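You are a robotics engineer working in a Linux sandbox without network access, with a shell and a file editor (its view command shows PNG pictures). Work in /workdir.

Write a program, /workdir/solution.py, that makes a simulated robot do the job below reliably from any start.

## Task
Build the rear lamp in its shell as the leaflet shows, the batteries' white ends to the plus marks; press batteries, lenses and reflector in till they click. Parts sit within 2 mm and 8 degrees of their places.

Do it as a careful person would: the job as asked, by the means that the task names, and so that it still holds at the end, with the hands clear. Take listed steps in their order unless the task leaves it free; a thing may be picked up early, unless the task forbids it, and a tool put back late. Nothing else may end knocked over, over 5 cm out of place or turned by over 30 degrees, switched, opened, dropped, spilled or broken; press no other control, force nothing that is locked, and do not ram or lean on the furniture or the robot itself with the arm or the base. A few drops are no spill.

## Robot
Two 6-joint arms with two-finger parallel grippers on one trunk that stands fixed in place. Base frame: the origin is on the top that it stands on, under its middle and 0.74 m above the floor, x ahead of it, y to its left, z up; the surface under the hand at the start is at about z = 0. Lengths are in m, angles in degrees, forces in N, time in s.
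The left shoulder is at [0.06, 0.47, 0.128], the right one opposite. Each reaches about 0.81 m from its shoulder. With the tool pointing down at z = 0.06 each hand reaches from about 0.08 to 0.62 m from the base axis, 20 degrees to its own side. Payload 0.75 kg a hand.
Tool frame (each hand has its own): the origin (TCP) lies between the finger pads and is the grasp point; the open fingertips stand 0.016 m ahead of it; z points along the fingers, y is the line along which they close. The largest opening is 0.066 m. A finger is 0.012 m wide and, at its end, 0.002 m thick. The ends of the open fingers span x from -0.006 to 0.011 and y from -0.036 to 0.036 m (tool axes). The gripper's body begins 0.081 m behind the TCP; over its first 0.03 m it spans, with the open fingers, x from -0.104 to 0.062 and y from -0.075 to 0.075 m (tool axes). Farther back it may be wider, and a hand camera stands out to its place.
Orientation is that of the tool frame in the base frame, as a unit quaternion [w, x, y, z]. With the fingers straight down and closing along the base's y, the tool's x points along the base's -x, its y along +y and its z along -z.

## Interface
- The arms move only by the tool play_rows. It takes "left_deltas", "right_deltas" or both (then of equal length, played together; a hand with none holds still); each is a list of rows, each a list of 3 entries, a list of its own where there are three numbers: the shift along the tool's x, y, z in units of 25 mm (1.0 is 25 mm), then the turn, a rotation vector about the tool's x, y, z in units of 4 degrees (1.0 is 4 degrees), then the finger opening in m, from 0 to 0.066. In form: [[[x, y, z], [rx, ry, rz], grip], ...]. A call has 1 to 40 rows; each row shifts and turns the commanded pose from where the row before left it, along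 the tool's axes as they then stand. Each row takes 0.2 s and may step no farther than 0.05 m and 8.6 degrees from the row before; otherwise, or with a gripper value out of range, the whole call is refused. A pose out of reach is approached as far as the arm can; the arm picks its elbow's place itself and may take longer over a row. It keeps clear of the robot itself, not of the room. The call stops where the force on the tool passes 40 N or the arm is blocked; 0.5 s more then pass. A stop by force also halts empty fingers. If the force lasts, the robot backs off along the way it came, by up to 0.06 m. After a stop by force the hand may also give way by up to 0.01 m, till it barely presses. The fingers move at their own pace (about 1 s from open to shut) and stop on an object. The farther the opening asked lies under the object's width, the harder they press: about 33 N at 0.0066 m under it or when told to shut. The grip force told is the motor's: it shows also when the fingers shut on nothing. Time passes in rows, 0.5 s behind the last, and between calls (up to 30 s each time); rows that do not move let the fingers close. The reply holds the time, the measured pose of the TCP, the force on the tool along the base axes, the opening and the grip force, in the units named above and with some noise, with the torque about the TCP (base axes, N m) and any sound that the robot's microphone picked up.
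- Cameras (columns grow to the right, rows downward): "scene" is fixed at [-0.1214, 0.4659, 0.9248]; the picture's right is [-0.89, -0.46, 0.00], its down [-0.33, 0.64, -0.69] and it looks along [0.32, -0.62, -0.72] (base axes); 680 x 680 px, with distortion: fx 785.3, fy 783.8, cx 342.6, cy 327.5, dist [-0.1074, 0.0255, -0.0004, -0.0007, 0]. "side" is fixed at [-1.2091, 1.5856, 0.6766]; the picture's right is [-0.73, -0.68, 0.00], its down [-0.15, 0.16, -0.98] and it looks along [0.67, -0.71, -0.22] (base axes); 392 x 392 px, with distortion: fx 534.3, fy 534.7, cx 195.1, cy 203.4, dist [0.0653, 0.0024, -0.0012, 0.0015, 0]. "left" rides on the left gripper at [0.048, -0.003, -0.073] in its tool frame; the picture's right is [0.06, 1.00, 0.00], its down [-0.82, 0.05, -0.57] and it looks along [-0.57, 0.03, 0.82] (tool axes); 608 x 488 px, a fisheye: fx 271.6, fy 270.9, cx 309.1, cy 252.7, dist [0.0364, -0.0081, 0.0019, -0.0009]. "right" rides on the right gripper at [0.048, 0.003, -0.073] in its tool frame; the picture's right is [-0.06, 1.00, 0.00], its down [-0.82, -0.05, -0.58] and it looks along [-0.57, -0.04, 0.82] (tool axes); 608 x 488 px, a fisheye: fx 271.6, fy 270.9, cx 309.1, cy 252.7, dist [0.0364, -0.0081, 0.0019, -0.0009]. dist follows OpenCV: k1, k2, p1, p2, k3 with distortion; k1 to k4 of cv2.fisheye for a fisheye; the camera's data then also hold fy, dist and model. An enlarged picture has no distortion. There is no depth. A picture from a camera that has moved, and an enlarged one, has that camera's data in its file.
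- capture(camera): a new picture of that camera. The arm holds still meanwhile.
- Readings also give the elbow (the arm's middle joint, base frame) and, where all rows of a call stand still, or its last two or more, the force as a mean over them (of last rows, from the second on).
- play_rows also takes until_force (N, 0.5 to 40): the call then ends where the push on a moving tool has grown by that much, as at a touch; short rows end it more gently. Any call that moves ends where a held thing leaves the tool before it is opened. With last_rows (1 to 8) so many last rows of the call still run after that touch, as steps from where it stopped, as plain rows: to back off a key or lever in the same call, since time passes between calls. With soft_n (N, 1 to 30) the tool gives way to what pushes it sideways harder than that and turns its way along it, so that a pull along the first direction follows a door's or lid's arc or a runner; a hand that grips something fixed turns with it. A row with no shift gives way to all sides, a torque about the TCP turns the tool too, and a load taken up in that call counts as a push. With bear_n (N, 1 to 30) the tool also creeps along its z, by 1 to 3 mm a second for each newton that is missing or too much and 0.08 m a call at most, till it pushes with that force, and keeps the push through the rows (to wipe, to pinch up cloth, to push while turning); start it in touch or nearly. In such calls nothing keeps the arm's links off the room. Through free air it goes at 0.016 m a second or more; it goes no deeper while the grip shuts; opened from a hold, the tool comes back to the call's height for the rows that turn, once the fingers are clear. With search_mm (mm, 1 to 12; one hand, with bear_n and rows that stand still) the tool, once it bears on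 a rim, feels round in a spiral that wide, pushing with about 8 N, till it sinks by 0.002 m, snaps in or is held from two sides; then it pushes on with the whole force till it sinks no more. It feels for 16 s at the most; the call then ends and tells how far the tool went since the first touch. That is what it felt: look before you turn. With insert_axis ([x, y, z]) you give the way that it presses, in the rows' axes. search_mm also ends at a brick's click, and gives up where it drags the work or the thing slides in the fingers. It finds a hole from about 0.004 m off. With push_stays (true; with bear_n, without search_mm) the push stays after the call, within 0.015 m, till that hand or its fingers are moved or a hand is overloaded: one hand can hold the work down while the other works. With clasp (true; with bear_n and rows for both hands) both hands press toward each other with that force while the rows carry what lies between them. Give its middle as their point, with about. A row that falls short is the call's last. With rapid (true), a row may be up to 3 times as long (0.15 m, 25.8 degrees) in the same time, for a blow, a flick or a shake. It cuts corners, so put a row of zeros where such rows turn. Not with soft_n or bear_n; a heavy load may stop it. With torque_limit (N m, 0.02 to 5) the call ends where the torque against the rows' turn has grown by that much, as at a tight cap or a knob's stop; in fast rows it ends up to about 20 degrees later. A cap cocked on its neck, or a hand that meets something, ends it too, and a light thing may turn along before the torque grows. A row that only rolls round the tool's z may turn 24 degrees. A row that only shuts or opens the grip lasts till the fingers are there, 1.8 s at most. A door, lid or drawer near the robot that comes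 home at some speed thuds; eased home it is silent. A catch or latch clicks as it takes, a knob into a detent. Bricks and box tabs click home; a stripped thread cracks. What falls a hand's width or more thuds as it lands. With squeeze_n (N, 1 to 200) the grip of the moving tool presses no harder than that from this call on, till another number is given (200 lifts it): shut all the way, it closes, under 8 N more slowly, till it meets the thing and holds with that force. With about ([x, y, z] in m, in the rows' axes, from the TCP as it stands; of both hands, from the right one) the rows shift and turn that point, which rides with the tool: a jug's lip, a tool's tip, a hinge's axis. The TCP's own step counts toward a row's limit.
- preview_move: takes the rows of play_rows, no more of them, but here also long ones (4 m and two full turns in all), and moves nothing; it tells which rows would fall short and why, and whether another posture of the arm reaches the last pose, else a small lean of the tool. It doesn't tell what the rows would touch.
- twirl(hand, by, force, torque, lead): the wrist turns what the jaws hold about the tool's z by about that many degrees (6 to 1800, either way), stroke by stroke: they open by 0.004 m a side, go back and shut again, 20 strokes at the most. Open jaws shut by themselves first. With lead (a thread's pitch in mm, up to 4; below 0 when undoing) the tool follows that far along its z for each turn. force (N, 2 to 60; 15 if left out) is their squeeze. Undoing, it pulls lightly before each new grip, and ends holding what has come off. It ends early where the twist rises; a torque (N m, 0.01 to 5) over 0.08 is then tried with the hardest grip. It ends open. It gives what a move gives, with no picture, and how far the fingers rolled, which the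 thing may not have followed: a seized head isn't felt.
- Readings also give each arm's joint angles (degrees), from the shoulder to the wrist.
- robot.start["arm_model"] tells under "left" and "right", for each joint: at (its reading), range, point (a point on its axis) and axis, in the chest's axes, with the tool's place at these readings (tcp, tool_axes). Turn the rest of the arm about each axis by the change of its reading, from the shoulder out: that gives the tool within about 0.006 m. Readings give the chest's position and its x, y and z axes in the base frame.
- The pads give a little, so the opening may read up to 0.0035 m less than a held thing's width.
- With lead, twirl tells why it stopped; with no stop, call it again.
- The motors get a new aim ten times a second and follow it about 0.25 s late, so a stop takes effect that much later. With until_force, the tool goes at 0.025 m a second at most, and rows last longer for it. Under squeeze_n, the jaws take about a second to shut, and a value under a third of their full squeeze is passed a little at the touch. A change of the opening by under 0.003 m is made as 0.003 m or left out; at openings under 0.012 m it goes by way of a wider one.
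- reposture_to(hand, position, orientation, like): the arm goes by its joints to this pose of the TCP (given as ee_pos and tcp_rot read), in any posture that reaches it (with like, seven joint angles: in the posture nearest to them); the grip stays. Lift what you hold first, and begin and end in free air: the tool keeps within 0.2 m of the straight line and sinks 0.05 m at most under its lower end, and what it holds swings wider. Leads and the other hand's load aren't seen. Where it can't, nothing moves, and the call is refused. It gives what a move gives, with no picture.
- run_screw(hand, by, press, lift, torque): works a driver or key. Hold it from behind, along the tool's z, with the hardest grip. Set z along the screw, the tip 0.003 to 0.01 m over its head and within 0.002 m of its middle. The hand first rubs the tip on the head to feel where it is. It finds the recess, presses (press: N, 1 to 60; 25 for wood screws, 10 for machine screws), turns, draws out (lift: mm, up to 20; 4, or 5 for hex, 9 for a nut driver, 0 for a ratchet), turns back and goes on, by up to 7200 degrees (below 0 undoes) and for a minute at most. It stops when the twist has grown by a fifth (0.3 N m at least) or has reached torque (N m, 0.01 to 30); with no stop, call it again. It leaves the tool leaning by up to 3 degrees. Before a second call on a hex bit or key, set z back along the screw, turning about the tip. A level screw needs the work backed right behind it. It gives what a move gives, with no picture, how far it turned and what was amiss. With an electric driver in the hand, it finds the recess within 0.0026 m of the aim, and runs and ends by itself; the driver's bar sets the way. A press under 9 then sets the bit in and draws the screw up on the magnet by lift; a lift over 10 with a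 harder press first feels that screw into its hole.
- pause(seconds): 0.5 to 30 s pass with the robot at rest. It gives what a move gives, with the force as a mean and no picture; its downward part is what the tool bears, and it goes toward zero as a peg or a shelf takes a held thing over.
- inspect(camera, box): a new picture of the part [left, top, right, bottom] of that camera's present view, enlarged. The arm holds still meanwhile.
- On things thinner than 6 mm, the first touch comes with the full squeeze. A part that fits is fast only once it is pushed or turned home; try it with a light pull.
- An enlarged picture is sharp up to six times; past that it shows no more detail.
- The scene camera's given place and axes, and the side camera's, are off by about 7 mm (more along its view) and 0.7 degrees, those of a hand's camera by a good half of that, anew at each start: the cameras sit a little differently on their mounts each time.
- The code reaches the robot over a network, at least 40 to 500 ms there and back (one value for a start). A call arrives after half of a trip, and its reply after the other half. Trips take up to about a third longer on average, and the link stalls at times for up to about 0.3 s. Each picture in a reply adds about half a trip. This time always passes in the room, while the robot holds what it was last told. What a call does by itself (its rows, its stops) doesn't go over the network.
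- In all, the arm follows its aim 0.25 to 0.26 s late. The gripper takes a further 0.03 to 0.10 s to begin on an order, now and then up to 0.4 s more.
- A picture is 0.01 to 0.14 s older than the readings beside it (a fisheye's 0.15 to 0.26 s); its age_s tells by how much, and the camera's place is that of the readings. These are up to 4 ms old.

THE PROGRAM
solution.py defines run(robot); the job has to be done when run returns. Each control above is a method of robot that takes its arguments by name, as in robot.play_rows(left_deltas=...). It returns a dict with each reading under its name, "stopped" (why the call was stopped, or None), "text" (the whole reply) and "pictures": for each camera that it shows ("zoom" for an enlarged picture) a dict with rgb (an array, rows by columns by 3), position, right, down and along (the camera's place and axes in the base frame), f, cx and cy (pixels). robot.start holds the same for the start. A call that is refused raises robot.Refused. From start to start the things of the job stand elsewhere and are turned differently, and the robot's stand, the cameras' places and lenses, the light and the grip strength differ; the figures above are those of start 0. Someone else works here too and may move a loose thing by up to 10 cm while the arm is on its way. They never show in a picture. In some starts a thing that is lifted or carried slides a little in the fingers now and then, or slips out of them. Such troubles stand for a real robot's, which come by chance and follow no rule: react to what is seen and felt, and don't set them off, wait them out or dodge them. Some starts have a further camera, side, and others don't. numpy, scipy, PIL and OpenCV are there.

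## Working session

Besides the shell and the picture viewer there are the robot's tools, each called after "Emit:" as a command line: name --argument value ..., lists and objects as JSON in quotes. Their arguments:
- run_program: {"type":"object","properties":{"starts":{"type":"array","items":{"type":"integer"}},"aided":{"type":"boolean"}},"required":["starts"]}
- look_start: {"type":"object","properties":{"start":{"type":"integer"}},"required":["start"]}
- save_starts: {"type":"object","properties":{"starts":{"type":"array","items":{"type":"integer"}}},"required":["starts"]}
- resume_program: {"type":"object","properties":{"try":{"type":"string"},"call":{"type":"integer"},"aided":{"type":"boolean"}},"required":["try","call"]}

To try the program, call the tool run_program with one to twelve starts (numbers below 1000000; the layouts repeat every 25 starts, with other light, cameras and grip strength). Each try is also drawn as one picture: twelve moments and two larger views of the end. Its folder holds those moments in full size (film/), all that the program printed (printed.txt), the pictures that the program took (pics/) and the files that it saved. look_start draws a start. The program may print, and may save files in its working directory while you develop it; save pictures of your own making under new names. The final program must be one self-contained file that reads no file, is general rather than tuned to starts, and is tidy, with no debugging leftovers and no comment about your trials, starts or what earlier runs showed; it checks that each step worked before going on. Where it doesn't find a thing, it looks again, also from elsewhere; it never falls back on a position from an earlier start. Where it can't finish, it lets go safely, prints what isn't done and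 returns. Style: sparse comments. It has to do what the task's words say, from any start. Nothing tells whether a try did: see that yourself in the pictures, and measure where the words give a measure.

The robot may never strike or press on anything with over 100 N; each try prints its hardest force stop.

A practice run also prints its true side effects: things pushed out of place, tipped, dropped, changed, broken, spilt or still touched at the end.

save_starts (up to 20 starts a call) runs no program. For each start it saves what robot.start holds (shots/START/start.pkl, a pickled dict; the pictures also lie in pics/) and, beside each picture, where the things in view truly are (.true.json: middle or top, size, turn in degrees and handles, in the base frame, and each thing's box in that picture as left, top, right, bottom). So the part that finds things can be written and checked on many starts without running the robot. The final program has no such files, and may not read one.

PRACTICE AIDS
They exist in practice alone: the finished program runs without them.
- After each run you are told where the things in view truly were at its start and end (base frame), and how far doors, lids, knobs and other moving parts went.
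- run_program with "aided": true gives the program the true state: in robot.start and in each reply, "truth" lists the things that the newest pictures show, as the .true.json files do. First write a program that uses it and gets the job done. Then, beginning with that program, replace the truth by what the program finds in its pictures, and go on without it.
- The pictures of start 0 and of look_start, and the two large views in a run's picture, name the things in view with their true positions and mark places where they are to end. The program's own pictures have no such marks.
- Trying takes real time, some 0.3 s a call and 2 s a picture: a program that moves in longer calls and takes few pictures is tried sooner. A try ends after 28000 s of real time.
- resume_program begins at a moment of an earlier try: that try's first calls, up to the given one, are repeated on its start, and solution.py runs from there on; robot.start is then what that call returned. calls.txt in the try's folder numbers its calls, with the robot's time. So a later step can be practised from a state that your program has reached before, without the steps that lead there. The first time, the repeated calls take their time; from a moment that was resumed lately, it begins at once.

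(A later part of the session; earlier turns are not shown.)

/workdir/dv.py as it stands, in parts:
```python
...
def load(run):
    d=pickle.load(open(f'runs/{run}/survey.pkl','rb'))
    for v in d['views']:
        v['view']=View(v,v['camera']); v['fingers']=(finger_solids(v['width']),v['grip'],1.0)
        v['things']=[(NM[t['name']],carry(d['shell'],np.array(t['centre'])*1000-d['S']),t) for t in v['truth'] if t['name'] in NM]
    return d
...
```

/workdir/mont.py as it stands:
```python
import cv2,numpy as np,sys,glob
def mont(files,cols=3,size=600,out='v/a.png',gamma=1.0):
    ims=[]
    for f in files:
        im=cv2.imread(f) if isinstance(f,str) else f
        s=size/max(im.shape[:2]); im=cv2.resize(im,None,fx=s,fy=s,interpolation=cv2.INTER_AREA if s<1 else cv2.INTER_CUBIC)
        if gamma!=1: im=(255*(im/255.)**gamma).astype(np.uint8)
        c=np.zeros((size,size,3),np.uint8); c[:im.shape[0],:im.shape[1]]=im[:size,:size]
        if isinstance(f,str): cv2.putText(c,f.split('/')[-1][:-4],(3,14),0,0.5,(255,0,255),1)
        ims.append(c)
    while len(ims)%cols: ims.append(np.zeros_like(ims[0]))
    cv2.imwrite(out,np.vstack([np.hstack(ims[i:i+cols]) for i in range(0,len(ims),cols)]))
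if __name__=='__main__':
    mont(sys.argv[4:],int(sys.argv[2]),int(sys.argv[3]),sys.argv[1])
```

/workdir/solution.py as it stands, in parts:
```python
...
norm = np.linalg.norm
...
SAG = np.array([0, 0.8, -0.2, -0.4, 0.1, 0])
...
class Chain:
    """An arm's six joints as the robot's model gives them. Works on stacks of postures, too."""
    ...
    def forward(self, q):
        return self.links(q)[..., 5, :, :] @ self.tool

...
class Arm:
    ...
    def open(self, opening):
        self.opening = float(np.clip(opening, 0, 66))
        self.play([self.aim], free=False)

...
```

```bash
cd /workdir && python3 lg.py 021 | sed -e 's/ pv!//g' -e 's/the commanded pose is now the measured one//g' | cut -c1-1800
```

```text
== 021_start0
 ? |  19 circuit board c1.41 t9. o.71 w10.6 e0.6 ? |  28 mirror cup c0.01 t0. o.67 w14.4 e0.1 ? ? pv |  39 mirror cup c1.19 t15 o.71 w13.7 e0.2 ? pv |  49 button c0.02 t1. o.71 w9.90 e0.2 ? pv |  59 battery c0.67 t13 o.51 w9.10 e0.1 snap ? |  69 battery c0.01 t2. o.66 w9.10 snap ? |  78 lamp lens c0.12 t0. o.60 w23.2 e1.6 snap ? pv |  87 reflector c0.80 t9. o.59 w23.2 e0.4 snap ? |  97 side lens c4.67 t35 o.74 w38.4 e0.5 snap ? | 109 side lens c49.46 t38 pv restage 0.25 5.08 o.79 w38.4 ? ? ? ? | 116 side lens c5.11 t44 o.70 w38.4 e0.7 snap END 837.30
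   shell [0.51 0.55 0.69] fitted [0.6  0.64 0.72] held [0.52 0.56 0.68] fingers ['0.92'] low 160
== 021_start2
 ? pv |  19 circuit board c0.33 t4. o.79 w10.8 e0.4 ? pv |  28 mirror cup c0.36 t10 o.88 w13.7 e0.1 ? |  38 mirror cup c0.01 t0. o.74 w14.4 e0.1 ? |  48 button c0.00 t0. o.82 w10.1 e0.1 ? |  58 battery c0.03 t1. o.69 w9.10 e1.2 snap ? pv |  68 battery c1.50 t15 o.63 w9.10 snap ? |  77 lamp lens c1.15 t16 o.57 w23.1 e0.3 snap <['heard: pop'] None> ? |  88 reflector c0.14 t0. o.73 w23.0 e0.8 snap ? ? |  99 side lens cinf t90 restage 0.07 5.10 o.74 w38.2 ? | 103 side lens c5.07 t44 o.84 w38.2 e0.3 snap ? ? | 116 side lens cinf t89 restage 0.05 4.81 o.76 w38.2 ? ? | 121 side lens c4.96 t45 o.76 w38.2 e0.4 snap END 875.50
   shell [0.53 0.58 0.71] fitted [0.6  0.7  0.72] held [0.6  0.66 0.74] fingers ['0.90'] low 184
== 021_start4
 ? |  19 circuit board c0.78 t1. o.72 w10.9 e0.2 ? |  28 mirror cup c0.18 t4. o.75 w13.7 e0.2 ? |  38 mirror cup c0.00 t0. o.75 w13.7 e0.1 !! 51 the mirror cup did not seat!! ? ? ? ? ? ? x ? ? ? ? ? |  83 mirror cup cinf t70 restage 6.95 4.52 o.38 !! 84 the mirror cup has gone!! ? ? ? ? ? ? ? ? ? ? ? ? | 116 mirror cup cinf t72 restage 5.90 4.52 o.51 !!117 something is in the way of the fingers!! ? ? ? ? ? ? ? ? ? ? ? x ? | 150 mirror cup cinf t82 restage inf inf !!150 the mirror cup is out of reach!! ? ? x x ? ? ? | 177 mirror cup cinf t88 restage 11.72 4.52 o.12 !!178 the mirror cup has gone!! ? x ? ? ? x ? ? ? ? ? ? ? ? ? pv | 213 mirror cup c23.53 t52 restage 0.22 4.52 o.24 !!214 the mirror cup has gone!! x ? ? ? x ? ? ? | 241 mirror cup cinf t80 restage 0.06 4.52 o.23 !!242 the mirror cup has gone!! ? ? ? ? ? ? ? ? ? ? ? | 273 mirror cup cinf t71 restage 0.34 4.52 o.26 !!274 the mirror cup has gone!! END 2450.60
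   shell [0.55 0.64 0.72] fitted [0.22 0.26 0.62] held [0.63 0.66 0.7 ] fingers ['0.91'] low 54
== 021_start5
 ? |  19 circuit board c0.11 t0. o.82 w10.8 e0.2 ? |  28 mirror cup cinf t17 pv restage 3.27 0.00 o.02 !! 29 the mirror cup has gone!! x ? |  30 mirror cup c0.00 t0. o.79 w14.0 e0.1 ? ? pv |  49 mirror cup c1.37 t20 o.85 w14.4 e0.1 ? |  59 button c0.01 t0. o.82 w10.1 e0.1 ? pv |  69 battery c0.14 t1. o.61 w9.00 snap ? pv |  78 battery c2.91 t7. o.70 w9.00 snap ? |  87 lamp lens c0.09 t0. o.70 w22.7 e0.4 snap ? |  96 reflector c0.76 t6. o.65 w23.0 e1.7 snap ? pv | 108 side lens c5.69 t45 restage 1.38 4.91 o.80 w38.2 ? ? ? ? | 115 side lens c4.90 t44 o.68 w38.2 e0.5 snap ? ? | 128 side lens cinf t89 restage 0.08 4.86 o.81 w38.2 ? ? | 133 side lens c4.89 t44 o.68 w38.2 e0.4 snap END 1073.20
   shell [0.5  0.58 0.69] fitted [0.6  0.67 0.72] held [0.59 0.6  0.71] fingers ['0.93'] low 196
== 021_start6
 ? |  19 circuit board c0.19 t1. o.79 w10.7 e0.3 ? |  28 mirror cup c0.43 t9. o.77 w14.5 e0.2 ? |  38 mirror cup c0.01 t0. o.60 w13.7 e0.1 ? pv |  48 button c0.40 t10 o.82 w10.5 e0.1 ? pv |  60 battery c0.11 t2. o.58 w9.00 snap ? pv |  69 battery c4.21 t17 o.64 w9.00 e0.3 snap ? |  83 lamp lens c0.10 t0. o.63 w22.7 e1.7 snap ? pv |  92 reflector c0.96 t14 o.59 w23.1 e0.7 snap ? pv | 102 side lens c9.70 t46 restage 0.17 5.33 o.70 w38.2 ? ? | 107 side lens c5.36 t44 o.65 w38.2 e0.5 snap ? pv | 119 side lens c14.50 t48 pv restage 0.06 5.21 o.76 w38.2 ? ? | 124 side lens c5.23 t44 o.68 w38.2 e0.6 snap END 915.80
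   shell [0.53 0.59 0.69] fitted [0.59 0.64 0.72] held [0.52 0.61 0.77] fingers ['0.91'] low 214
== 021_start7
 ? |  19 circuit board c0.19 t1. o.73 w10.9 e0.7 ? |  28 mirror cup c0.00 t0. o.77 w13.9 e0.1 ? |  38 mirror cup c0.00 t0. o.75 w13.9 e0.1 ? |  48 button c0.00 t0. o.76 w10.5 e0.1 ? |  58 battery c0.02 t3. o.50 w9.00 e2.6 snap ? pv |  68 battery c1.29 t16 o.59 w9.00 e2.8 snap ? pv |  78 lamp lens c0.04 t0. o.68 w23.1 e0.5 snap <['heard: pop'] None> ? |  93 reflector c0.07 t2. o.65 w23.1 e1.3 snap ? ? | 104 side lens c5.10 t44 o.69 w38.2 e0.6 snap ? | 116 side lens c5.05 t45 o.71 w38.2 e0.6 snap END 952.70
   shell [0.51 0.55 0.67] fitted [0.58 0.65 0.7 ] held [0.51 0.56 0.69] fingers ['0.92'] low 239
== 021_start8
 ? |  19 circuit board c2.28 t0. o.79 w10.8 e0.2 ? pv |  28 mirror cup c1.09 t15 o.84 w14.4 e0.1 ? |  38 mirror cup c0.64 t15 o.77 w14.3 e0.2 ? |  48 button c0.00 t0. o.83 w10.1 e0.1 ? ? pv |  59 battery c0.25 t5. o.59 w9.10 e0.4 snap ? pv |  69 battery c3.17 t11 o.54 w9.10 e0.2 snap ? |  81 lamp lens c0.02 t0. o.70 w23.0 e0.9 snap ? pv |  90 reflector c2.04 t19 o.63 w23.1 e0.3 snap ? pv | 100 side lens c7.45 t39 restage 0.06 5.13 o.76 w38.2 ? ? | 105 side lens c5.18 t44 o.77 w38.2 e0.6 snap ? ? | 118 side lens c6.19 t45 restage 3.97 5.08 o.83 w38.2 ? ? | 123 side lens c5.26 t45 o.71 w38.2 e0.3 snap END 1126.30
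   shell [0.52 0.59 0.69] fitted [0.55 0.63 0.71] held [0.54 0.61 0.74] fingers ['0.91'] low 186
== 021_start9
 ? |  19 circuit board c4.12 t4. o.82 w10.7 e0.2 ? |  28 mirror cup c0.11 t5. o.77 w14.4 e0.1 ? |  38 mirror cup c0.01 t0. o.81 w14.1 e0.1 ? |  48 button c0.01 t0. o.78 w10.0 e0.1 ? pv |  58 battery c6.33 t16 pv restage 6.31 0.03 o.70 !! 59 something is in the way of the fingers!! ? ? pv |  61 battery c10.49 t23 pv restage 10.45 0.03 o.68 w9.20 e0.9 snap ? pv |  71 battery c0.29 t6. o.59 w9.20 snap ? pv |  80 lamp lens c0.44 t9. o.71 w22.9 e0.6 snap ? |  89 reflector c0.78 t6. o.62 w23.3 e0.5 snap ? |  99 side lens cinf t96 restage 0.10 5.06 o.78 w38.5 ? ? | 104 side lens c5.26 t45 o.74 w38.5 e0.4 snap ? ? | 117 side lens cinf t89 restage 0.09 4.81 o.76 w38.5 ? ? | 122 side lens c5.02 t45 o.75 w38.5 !!132 the side lens is not to be seen in the fingers!! <['stopped in row 23 (right hand): the force on the tool passed its limit at 58 N (the readings are from > <['stopped in row 4 (right hand): the force on the tool passed its limit at 46 N (the readings are from a> ? ? | 136 side lens cinf t90 restage 0.01 4.81 o.76 w38.5 ? | 140 side lens c4.78 t44 o.77 w38.5 !!150 the side lens is not to be seen in the fingers!! <['stopped in row 23 (right hand): the force on the tool passed its limit at 55 N (the readings are from > <['stopped in row 3 (right hand): the force on the tool passed its limit at 61 N (the readings are from a> ? | 153 side lens c4.77 t36 o.75 w38.5 e0.3 snap END 1424.30
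   shell [0.48 0.56 0.69] fitted [0.66 0.67 0.73] held [0.19 0.51 0.71] fingers ['0.94'] low 264
```

```bash
cd /workdir && awk '$1>=82 && $1<=88' runs/021_start2/log.txt | cut -c1-130 | grep -v held | tail -32; python3 -c "
from mont import mont
mont(['runs/021_start2/o%03d.jpg'%n for n in (75,81,84,85,86,87)],3,520)"
```

```text
 85     low 12.50 [1.7  1.32 0.08 0.79 0.02] [ 0.5 -1.5 -4.4]
 85     low 12.09 [ 1.38  2.55  0.28  0.02 -0.31] [ 7.   7.  -1.4]
 85     low 10.50 [ 1.    0.8   0.08 -0.42  0.1 ] [ 7.4  7.2 -1.6]
 85     low 9.11 [ 0.94  0.4   0.33 -0.31 -0.25] [ 0.6 -0.7  1.4]
 85     low 11.99 [ 0.46  0.61 -0.02 -0.14 -0.27] [ 0.8  0.2 -4.1]
 85     low 11.50 [ 1.46  2.13  0.38 -0.25  0.41] [2.2 2.8 1. ]
 85     low 10.56 [ 0.74  1.08  0.17 -0.17  0.21] [-0.5  0.5  2.6]
 85     low 9.14 [ 0.91  0.57  0.15 -0.14  0.19] [0.6 0.8 2.6]
 85     low 13.71 [-0.18  1.08  0.24 -0.03  0.17] [ 3.3  3.1 -4. ]
 85     low 13.72 [ 0.39  1.19  0.25 -0.16  0.33] [-1.3 -1.3  2. ]
 85     low 13.01 [ 0.66  1.82  0.4  -0.34  0.11] [0.4 0.7 2.4]
 85     low 10.08 [-0.02  0.45  0.08  0.01  0.15] [-2.5 -3.   1.1]
 85     low 9.59 [ 0.15  0.43  0.05 -0.06 -0.05] [-1.3 -1.1  2.1]
 85     low 7.97 [ 0.54  0.54  0.09 -0.05 -0.05] [-0.6  0.2  2.6]
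 85     low 7.97 [ 0.54  0.54  0.09 -0.05 -0.05] [-0.6  0.2  2.6]
 85     low 6.36 [ 0.52  0.47  0.13 -0.02 -0.  ] [1.1 1.4 6.9]
 85     low 3.34 [-0.41  0.07  0.19 -0.04 -0.09] [0.8 1.4 2.5]
 85     low 1.63 [-0.52  0.18  0.12  0.04  0.12] [-0.5  0.1  3.1]
 85     low 1.25 [-0.39  0.28  0.11 -0.01  0.2 ] [-0.6 -0.6  4.9]
 86   engaged [0.27 0.07 0.28] [-0.26  0.33  1.26]
 86     low 1.25 [0. 0. 0. 0. 0.] [-0.6 -0.6  4.9]
 86     low 0.85 [ 0.12  0.14  0.07 -0.01  0.07] [ 0.1 -0.1 10.4]
 86     low 0.46 [ 0.23  0.1  -0.3  -0.19  0.14] [-5.2 -5.2 12.3]
 86     low -0.08 [ 0.93 -0.14 -0.16 -0.31  0.12] [-0.5  1.2 18.2]
 86    REPLY ['heard: snap'] None
 86     low -0.94 [ 0.98 -0.32  0.03 -0.28  0.06] [-1.6 -1.5 19.4]
 86    REPLY ['heard: pop'] None
 87   shell 0.60 [ 0.55  0.37 -0.04 -0.2   0.5   0.04]
 87   fitted 0.70 [-0.15  0.16  1.58  0.37  0.3   0.41]
 87   fitted 0.70 [-0.24  0.17  1.65  0.49  0.48  0.47]
 88   ways [(0.32, [-0.0, -0.0, 1.0])]
 88 reflector [411.79 -96.96  14.48] cost 0.14 tilt 0.76
```

View /workdir/v/a.png

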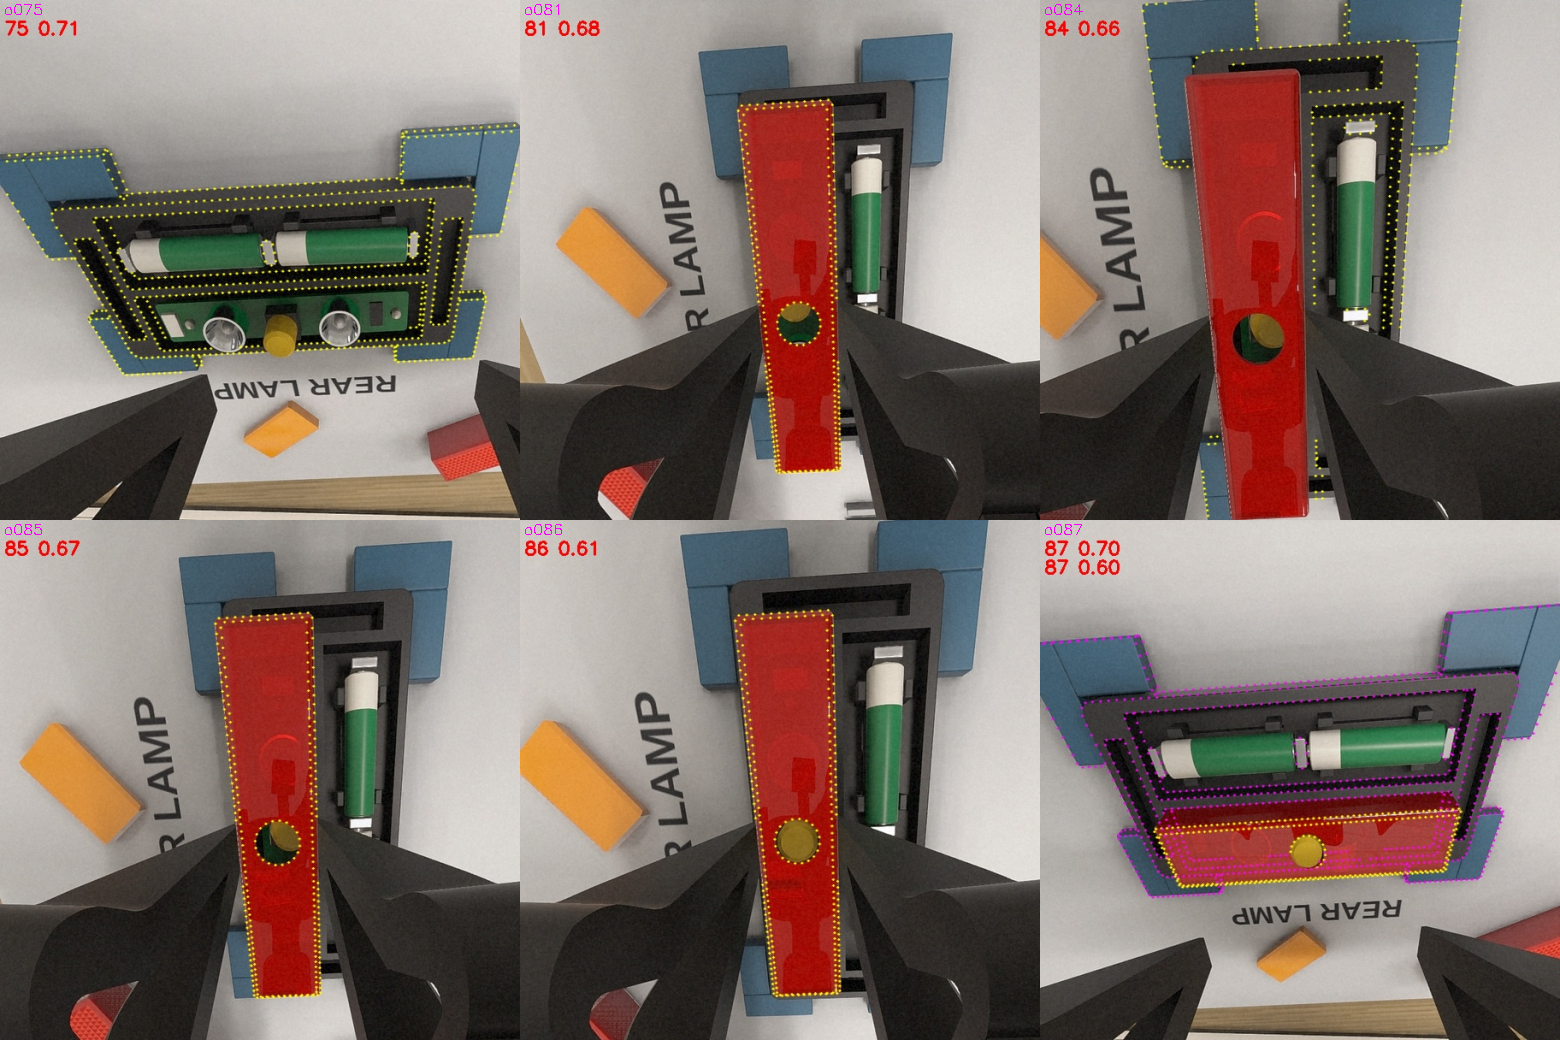

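```bash
cd /workdir && cat > u29.py <<'E'
import numpy as np,sys,re,pickle
from solution import *
for run in sys.argv[1:]:
    K=np.load(f'runs/{run}/kin.npy'); s=int(run.split('start')[1]); ch=Chain(pickle.load(open(f'shots/{s}/start.pkl','rb')),'right')
    P=ch.forward(K[:,:6])[:,:3,3]; A=ch.forward(K[:,6:12]+SAG)[:,:3,3]; F=K[:,12:15]
    print(run)
    i=0
    while i<len(K)-4:
        if F[i,2]>15 and F[i+1,2]<10 and F[i+2,2]<10:
            print(' ',i,' | '.join(f'z{P[j,2]-P[i,2]:5.1f} xy{norm(P[j,:2]-P[i,:2]):4.1f} aim{A[j,2]-P[j,2]:5.1f} F{F[j].round().astype(int)}' for j in range(i,i+4))); i+=3
        i+=1
E
python3 u29.py 021_start2 021_start7 021_start0 021_start6; grep -n -i "pop\|snap" runs/021_start2/calls.txt | head; sed -n '330,334p' runs/021_start2/calls.txt
```

```text
021_start2
  205 z  0.0 xy 0.0 aim-15.6 F[-2 -2 19] | z  1.4 xy 0.3 aim -1.4 F[ 0 -1  0] | z  1.5 xy 0.5 aim -1.5 F[-1  0 -2] | z  9.2 xy 4.0 aim  4.0 F[ 1  0 -5]
  253 z  0.0 xy 0.0 aim-17.2 F[-7 -8 25] | z  0.6 xy 0.3 aim -0.6 F[-1 -1  1] | z 13.1 xy 1.2 aim  7.4 F[ 1  1 -5] | z 42.9 xy 3.0 aim  1.7 F[ 6  6 -1]
  322 z  0.0 xy 0.0 aim -8.9 F[ 1  0 16] | z  0.4 xy 0.1 aim -0.4 F[1 1 2] | z 14.3 xy 0.5 aim  5.7 F[ 1  2 -5] | z 54.9 xy 6.6 aim  0.4 F[ 5  5 -1]
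021_start7
  177 z  0.0 xy 0.0 aim-11.1 F[ -9 -10  16] | z  0.3 xy 0.1 aim -0.3 F[-1  0  0] | z  0.5 xy 0.1 aim -0.5 F[-2 -1 -1] | z  6.9 xy 2.8 aim  5.4 F[ 1  1 -4]
  250 z  0.0 xy 0.0 aim-19.5 F[-11 -11  28] | z  0.7 xy 0.1 aim -0.7 F[-1 -2 -2] | z  1.0 xy 0.6 aim -1.0 F[-2 -1 -1] | z  9.6 xy 1.2 aim  3.6 F[ 1  1 -4]
  266 z  0.0 xy 0.0 aim-15.3 F[-9 -8 31] | z  0.4 xy 0.1 aim -0.4 F[3 2 6] | z 12.0 xy 3.0 aim  8.6 F[ 1  0 -5] | z 43.9 xy 4.4 aim  2.5 F[ 5  6 -1]
  282 z  0.0 xy 0.0 aim-20.0 F[-1 -1 23] | z  0.4 xy 0.1 aim -0.4 F[-1  0  1] | z 14.6 xy 0.1 aim  5.9 F[ 1  0 -5] | z 44.7 xy 2.7 aim  2.4 F[6 6 0]
  324 z  0.0 xy 0.0 aim-20.4 F[-1  0 28] | z  0.6 xy 0.1 aim -0.6 F[-1 -2 -1] | z 16.5 xy 0.9 aim  4.1 F[ 0  1 -5] | z 46.8 xy 3.0 aim  0.5 F[ 4  6 -1]
  370 z  0.0 xy 0.0 aim -9.4 F[-4 -2 16] | z  0.2 xy 0.2 aim -0.2 F[1 1 3] | z 14.5 xy 1.2 aim  5.3 F[ 1  1 -5] | z 56.1 xy 9.0 aim  1.4 F[ 5  4 -1]
021_start0
  74 z  0.0 xy 0.0 aim -0.9 F[ 2 -1 19] | z 22.1 xy 3.7 aim  5.6 F[ 0  0 -5] | z 31.3 xy204.0 aim -2.0 F[1 0 3] | z 25.9 xy204.4 aim -0.1 F[ 0 -2  2]
  192 z  0.0 xy 0.0 aim-17.5 F[-15 -14  34] | z  0.2 xy 0.1 aim -0.2 F[1 1 2] | z  0.2 xy 0.3 aim -0.2 F[0 2 1] | z  6.3 xy 0.8 aim  5.9 F[ 1  1 -5]
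  233 z  0.0 xy 0.0 aim-17.9 F[-2 -4 24] | z  0.4 xy 0.1 aim -0.4 F[-2 -4  1] | z 13.6 xy 0.5 aim  6.6 F[ 1  0 -5] | z 42.7 xy 2.9 aim  1.2 F[6 5 0]
  293 z  0.0 xy 0.0 aim -9.5 F[-3 -1 19] | z  0.3 xy 0.1 aim -0.3 F[-4 -4  2] | z 13.4 xy 0.6 aim  6.3 F[ 0  0 -5] | z 53.1 xy 8.3 aim  1.2 F[6 5 0]
  351 z  0.0 xy 0.0 aim-11.4 F[-1  1 16] | z  0.1 xy 0.3 aim -0.1 F[ 0 -1  3] | z 12.1 xy 1.6 aim  8.4 F[ 1  1 -5] | z 51.9 xy 7.2 aim  3.2 F[5 8 0]
021_start6
  211 z  0.0 xy 0.0 aim-22.1 F[-11 -16  29] | z  0.9 xy 0.2 aim -0.9 F[4 6 3] | z  1.1 xy 0.7 aim -1.1 F[3 7 0] | z  6.5 xy 1.0 aim  6.5 F[ 0  0 -6]
  259 z  0.0 xy 0.0 aim-17.8 F[-6 -4 24] | z  0.5 xy 0.2 aim -0.5 F[-3 -1  2] | z  0.6 xy 0.5 aim -0.6 F[0 0 0] | z  6.2 xy 0.4 aim  6.6 F[ 0  0 -6]
  298 z  0.0 xy 0.0 aim-16.6 F[-2 -3 24] | z  0.8 xy 0.2 aim -0.8 F[-2  0  2] | z 13.0 xy 1.3 aim  7.7 F[ 0  0 -6] | z 46.7 xy 3.3 aim  1.6 F[6 6 0]
  358 z  0.0 xy 0.0 aim-10.7 F[-2 -2 18] | z  0.5 xy 0.1 aim -0.5 F[-2 -1  2] | z 14.4 xy 2.0 aim  5.7 F[-1  0 -5] | z 59.5 xy 7.0 aim -0.6 F[5 5 0]
330 537.4 s play_rows
331 539.0 s play_rows
332 540.6 s play_rows
333 542.2 s play_rows
334 543.8 s play_rows
```

```bash
cd /workdir && awk '$1>=88 && $1<=92' runs/021_start7/log.txt | cut -c1-130 | grep -v held | tail -22; python3 -c "
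from mont import mont
mont(['runs/021_start7/o%03d.jpg'%n for n in (76,88,89,90,91,92)],3,520)"
```

```text
 90     low -1.76 [-0.54 -0.67  0.09 -0.1   0.11] [-8.8 -7.8 30.6]
 91   shell 0.64 [-0.17 -0.04  0.08 -0.03  0.05 -0.02]
 91   fitted 0.71 [-0.67 -0.18  1.9  -0.53  0.16 -0.26]
 91   fitted 0.71 [-0.74 -0.17  1.96 -0.73  0.26 -0.36]
 91     low 10.11 [ 0.04  0.81  0.31 -0.15 -0.17] [1.  0.6 3.3]
 91     low 6.68 [-0.86 -0.38 -0.    0.24 -0.16] [-1.2 -0.8  2.1]
 91     low 4.60 [ 0.61  0.54  0.24 -0.11  0.06] [-0.5  1.   2.6]
 91     low 3.41 [ 0.61  0.62  0.25 -0.12  0.06] [0.8 0.2 2. ]
 91     low -0.04 [ 0.16  0.6  -0.19 -0.3   0.04] [ 0.  -0.1  3.7]
 91     low -0.28 [ 0.25  1.01  0.08 -0.17 -0.  ] [-0.1 -0.4  6.1]
 91     low -0.52 [ 0.92  1.31  0.2  -0.33  0.03] [ 1.   0.5 11.1]
 91     low -0.66 [ 1.18  1.36  0.43 -0.54 -0.01] [-2.6 -2.1 12.2]
 91     low -0.76 [ 1.18  1.24  0.41 -0.53  0.06] [-2.2 -0.8 16.1]
 91     low -0.81 [ 1.12  1.04  0.3  -0.31  0.16] [-2.2 -1.1 16.5]
 91     low -0.78 [ 0.98  0.86  0.29 -0.21  0.11] [-0.2  0.6 17. ]
 91     low -1.00 [ 1.11  1.    0.34 -0.21 -0.06] [-1.2 -0.5 22.5]
 91    REPLY ['heard: snap'] None
 91     low -1.75 [ 1.03  1.29  0.13 -0.38 -0.09] [-1.2 -1.4 23.3]
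 91    REPLY ['heard: pop'] None
 92   shell 0.56 [ 0.39  0.46  0.   -0.19  0.5  -0.03]
 92   fitted 0.70 [-0.12  0.22  1.99 -1.01 -0.14 -0.61]
 92   fitted 0.72 [-0.12  0.27  2.02 -1.79 -0.14 -1.01]
```

View /workdir/v/a.png

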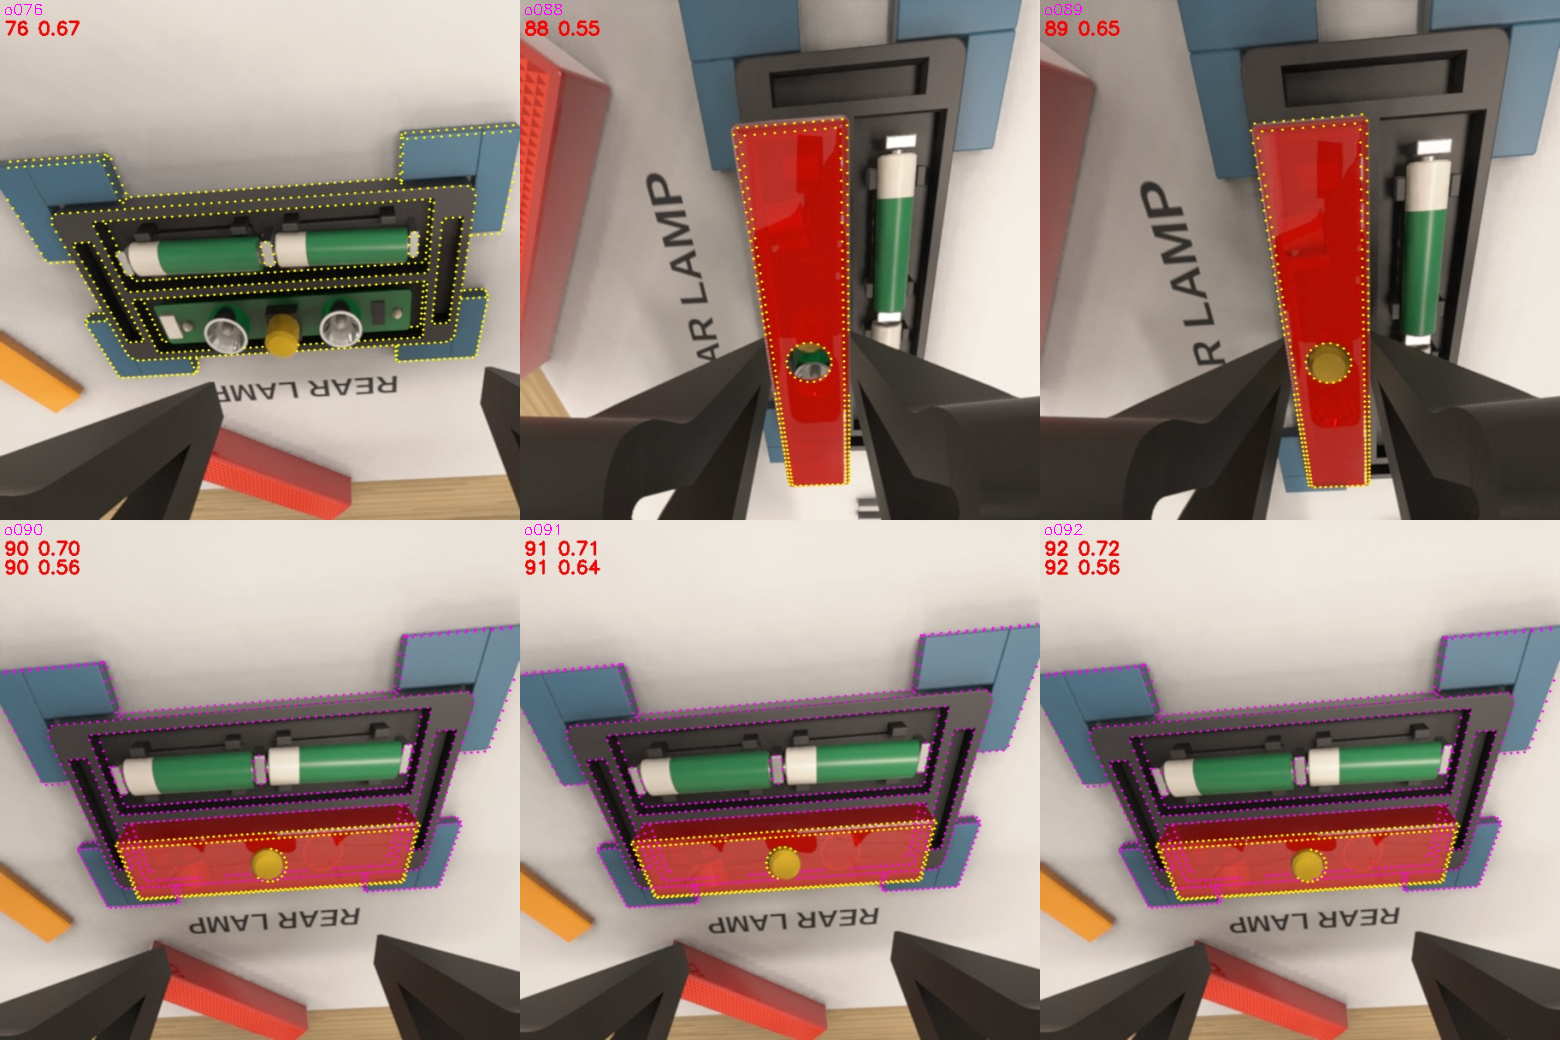

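```bash
cd /workdir && awk '$1>=79 && $1<=89' runs/021_start7/log.txt | cut -c1-110 | head -60; awk '$1>=78 && $1<=85' runs/021_start2/log.txt | cut -c1-110 | grep -v "held" | head -20; python3 -c "
from mont import mont
mont(['runs/021_start7/o%03d.jpg'%n for n in (81,82,83,84,85,86)],3,520)"
```

```text
 79   over 0.68 [ 0.3  -0.55 -0.34 -1.02  0.   -0.2 ]
 79   at [-0.1  -0.09 -1.3  -0.37  0.02 -0.12] [0.9 0.6 3.4]
 79   at [-0.09  1.09  1.94  0.24  0.   -0.12] [-0.5 -4.5  0.7]
 79   at [ 0.14  1.2   0.86  0.31 -0.04 -0.17] [-0.5  0.3 -4.4]
 79   at [ 0.08 -0.6  -0.92 -0.08  0.06 -0.08] [-0.6  0.  -4.1]
 79   at [ 0.35 -0.09 -0.21 -0.    0.03  0.22] [-1.1 -1.1  1.3]
 79   width 23.10 29.80 [ 0.54 -0.05 -0.15 -0.03 -0.17  0.1 ]
 80   held 0.55 [ 1.08 -0.09  0.58 -0.12  2.02 -0.06]
 80   held 0.56 [ 0.62 -0.16  1.11 -0.01  1.94 -0.06]
 80   held 0.54 [ 0.04 -0.08  0.35 -0.11  0.23 -0.17]
 81   shell 0.67 [ 0.44  0.45 -0.21  0.06  0.85 -0.33]
 82   held 0.56 [-1.02  0.26 -0.45  0.1  -1.31 -0.09]
 82   held 0.51 [-1.22  0.12  0.18  0.21 -2.13 -0.26]
 82   held 0.51 [-1.21  0.12  0.09  0.2  -2.05 -0.25]
 83   shell 0.65 [ 0.46  0.59 -0.05  0.09  0.61 -0.33]
 84   held 0.56 [-0.22 -0.06  0.76 -0.29 -0.88 -0.13]
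 84   held 0.56 [-0.22 -0.06  0.74 -0.29 -0.89 -0.13]
 84   held 0.56 [-0.22 -0.06  0.74 -0.29 -0.89 -0.14]
 84     low 14.98 [-1.08 -0.06  1.04  0.49  0.05] [-4.3 -4.6  0.3]
 84     low 13.39 [ 0.61  0.31  0.44  0.37 -0.19] [-2.7 -3.6  2.2]
 84     low 12.54 [ 1.13  0.87  0.05 -0.16 -0.06] [1.4 0.  3.3]
 84     low 11.81 [ 1.09  1.1   0.1  -0.22 -0.19] [ 2.7 -2.2  4.6]
 84     low 9.26 [ 0.41 -0.11  0.12 -0.   -0.2 ] [2.1 1.  2.3]
 84     low 9.26 [ 0.41 -0.11  0.12 -0.   -0.2 ] [2.1 1.  2.3]
 84     low 7.67 [ 0.24 -0.03  0.06  0.04 -0.12] [ 0.7 -1.7  5.3]
 84     low 6.88 [ 0.28 -0.15  0.05 -0.05 -0.02] [ 1.6 -1.   9.1]
 84     low 6.69 [ 0.18 -0.15  0.03 -0.03 -0.02] [ 0.6 -1.5  8.7]
 84     low 6.69 [ 0.18 -0.15  0.03 -0.03 -0.02] [-0.1 -2.7  8.2]
 84     low 6.69 [ 0.18 -0.15  0.03 -0.03 -0.02] [-0.4 -1.8  9.1]
 85   shell 0.64 [-0.3   0.59  0.44 -0.11 -1.65  0.03]
 86   held 0.57 [-0.16  0.   -0.33  0.11 -0.48  0.01]
 86   held 0.57 [-0.17  0.   -0.33  0.11 -0.48  0.01]
 86   held 0.57 [-0.16  0.   -0.34  0.11 -0.48  0.01]
 86     low 12.17 [ 1.37  0.66  0.65  2.41 -0.27] [ 1.2  0.1 -4.8]
 86     low 12.92 [0.58 3.18 0.43 0.34 0.27] [ 6.4  5.7 -1.1]
 86     low 11.82 [ 0.69 -0.17  0.19 -0.24 -0.15] [ 6.   5.  -1.1]
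 86     low 11.42 [ 0.65  0.31  0.21 -0.4  -0.28] [1.9 1.  2.5]
 86     low 8.30 [-0.36 -0.03 -0.07  0.11  0.19] [-0.6 -3.3  0.5]
 86     low 8.30 [-0.36 -0.03 -0.07  0.11  0.19] [-0.6 -3.3  0.5]
 86     low 7.41 [-0.56 -0.04 -0.12  0.17  0.19] [1.  0.2 2.8]
 86     low 5.93 [-0.73  0.5   0.    0.3  -0.41] [-0.6 -2.3  4. ]
 86     low 5.25 [ 0.28  0.8   0.12 -0.31  0.09] [ 0.6 -0.4 12.1]
 86     low 6.09 [-0.44  0.65 -0.01  0.12  0.02] [-3.5 -5.6  1.3]
 86     low 5.49 [0.61 0.6  0.08 0.09 0.29] [-0.7 -1.   5.9]
 86     low 5.37 [ 0.95  0.54  0.05 -0.06  0.37] [-2.3 -2.8  9.7]
 86     low 5.55 [ 0.99  0.57  0.18 -0.18  0.18] [4.8 2.8 0.6]
 86     low 5.45 [ 0.94  0.62  0.15 -0.37  0.09] [-0.3 -1.8  8.6]
 86     low 5.78 [ 0.26  0.44  0.02 -0.04 -0.64] [-3.  -4.   0.4]
 86     low 5.50 [ 0.13  0.48  0.06  0.16 -0.21] [-2.5 -3.1  4.7]
 86     low 5.17 [ 1.32  0.43  0.1  -0.23  0.53] [ 1.3 -0.4 11.5]
 87   shell 0.68 [ 0.19  0.62 -0.17 -0.06  0.55 -0.12]
 88   held 0.55 [ 0.   -0.    0.21 -0.01 -0.07 -0.04]
 88   held 0.55 [ 0.   -0.01  0.23 -0.01 -0.07 -0.04]
 88   held 0.55 [ 0.   -0.01  0.23 -0.01 -0.07 -0.04]
 88     low 16.18 [-1.37  1.96  0.25 -2.21  0.12] [ 1.3  0.9 -4.1]
 88     low 16.85 [-1.05  3.44  0.28 -0.26 -0.02] [-4.3 -5.2 -0.7]
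 88     low 16.55 [ 0.76  1.97  0.33 -0.28 -0.09] [-0.4 -0.5  1.1]
 88     low 14.72 [-0.64  0.52 -0.04  0.1  -0.09] [-1.8 -1.   1.5]
 88     low 14.03 [ 0.33 -0.68 -0.14  0.14 -0.14] [-0.6 -0.9  2.9]
 88     low 11.58 [-0.68  2.28  0.15 -0.2   0.48] [0.5 0.7 2.2]
 78   over 0.57 [-0.29  0.23 -0.8  -0.48  1.08 -0.15]
 78   at [ 1.04 -0.53 -1.19 -0.2  -0.13 -0.06] [0.7 1.2 2.2]
 78   at [-0.06 -0.01  0.21  0.01  0.15 -0.07] [-0.4 -2.8  1.4]
 78   width 23.10 33.20 [ 0.11  0.04  0.3   0.   -0.01 -0.13]
 80   shell 0.70 [ 0.44  0.36 -1.1  -0.59  0.08 -0.12]
 82   shell 0.63 [ 0.35  0.39 -0.55 -0.12  0.36 -0.15]
 83     low 15.07 [ 0.52  0.92 -0.27 -0.23  0.03] [-4.1 -6.3 -0.1]
 83     low 14.64 [ 1.14  1.31 -0.18 -0.17  0.37] [-3.1 -1.6  2.7]
 83     low 12.12 [ 1.99 -0.    0.23 -0.25 -0.3 ] [3.7 3.4 2.7]
 83     low 9.97 [ 0.61  0.    0.36 -0.03 -0.11] [ 0.8 -0.6  2.8]
 83     low 8.71 [ 0.38 -0.63  0.17  0.12 -0.1 ] [ 0.6 -2.1  3.7]
 83     low 8.71 [ 0.38 -0.63  0.17  0.12 -0.1 ] [ 0.6 -2.1  3.7]
 83     low 8.47 [ 0.61 -0.26 -0.26 -0.38  0.03] [-0.6 -2.5  7.8]
 83     low 8.13 [ 0.62 -0.67 -0.13 -0.15 -0.04] [-3.5 -3.9  5.9]
 83     low 7.82 [ 0.79 -0.68 -0.15 -0.08  0.06] [-5.  -4.9 10.8]
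 83     low 7.82 [ 0.89 -0.58 -0.13 -0.1   0.06] [-3.7 -5.2 11.4]
 83     low 7.96 [ 0.89 -0.6   0.12 -0.23  0.03] [5.  3.8 4.5]
 83     low 7.81 [ 0.91 -0.46  0.24 -0.26  0.13] [ 3.2  1.1 11.6]
 84   shell 0.66 [-0.24  0.3   0.16  0.14 -0.43  0.11]
 85     low 12.50 [1.7  1.32 0.08 0.79 0.02] [ 0.5 -1.5 -4.4]
```

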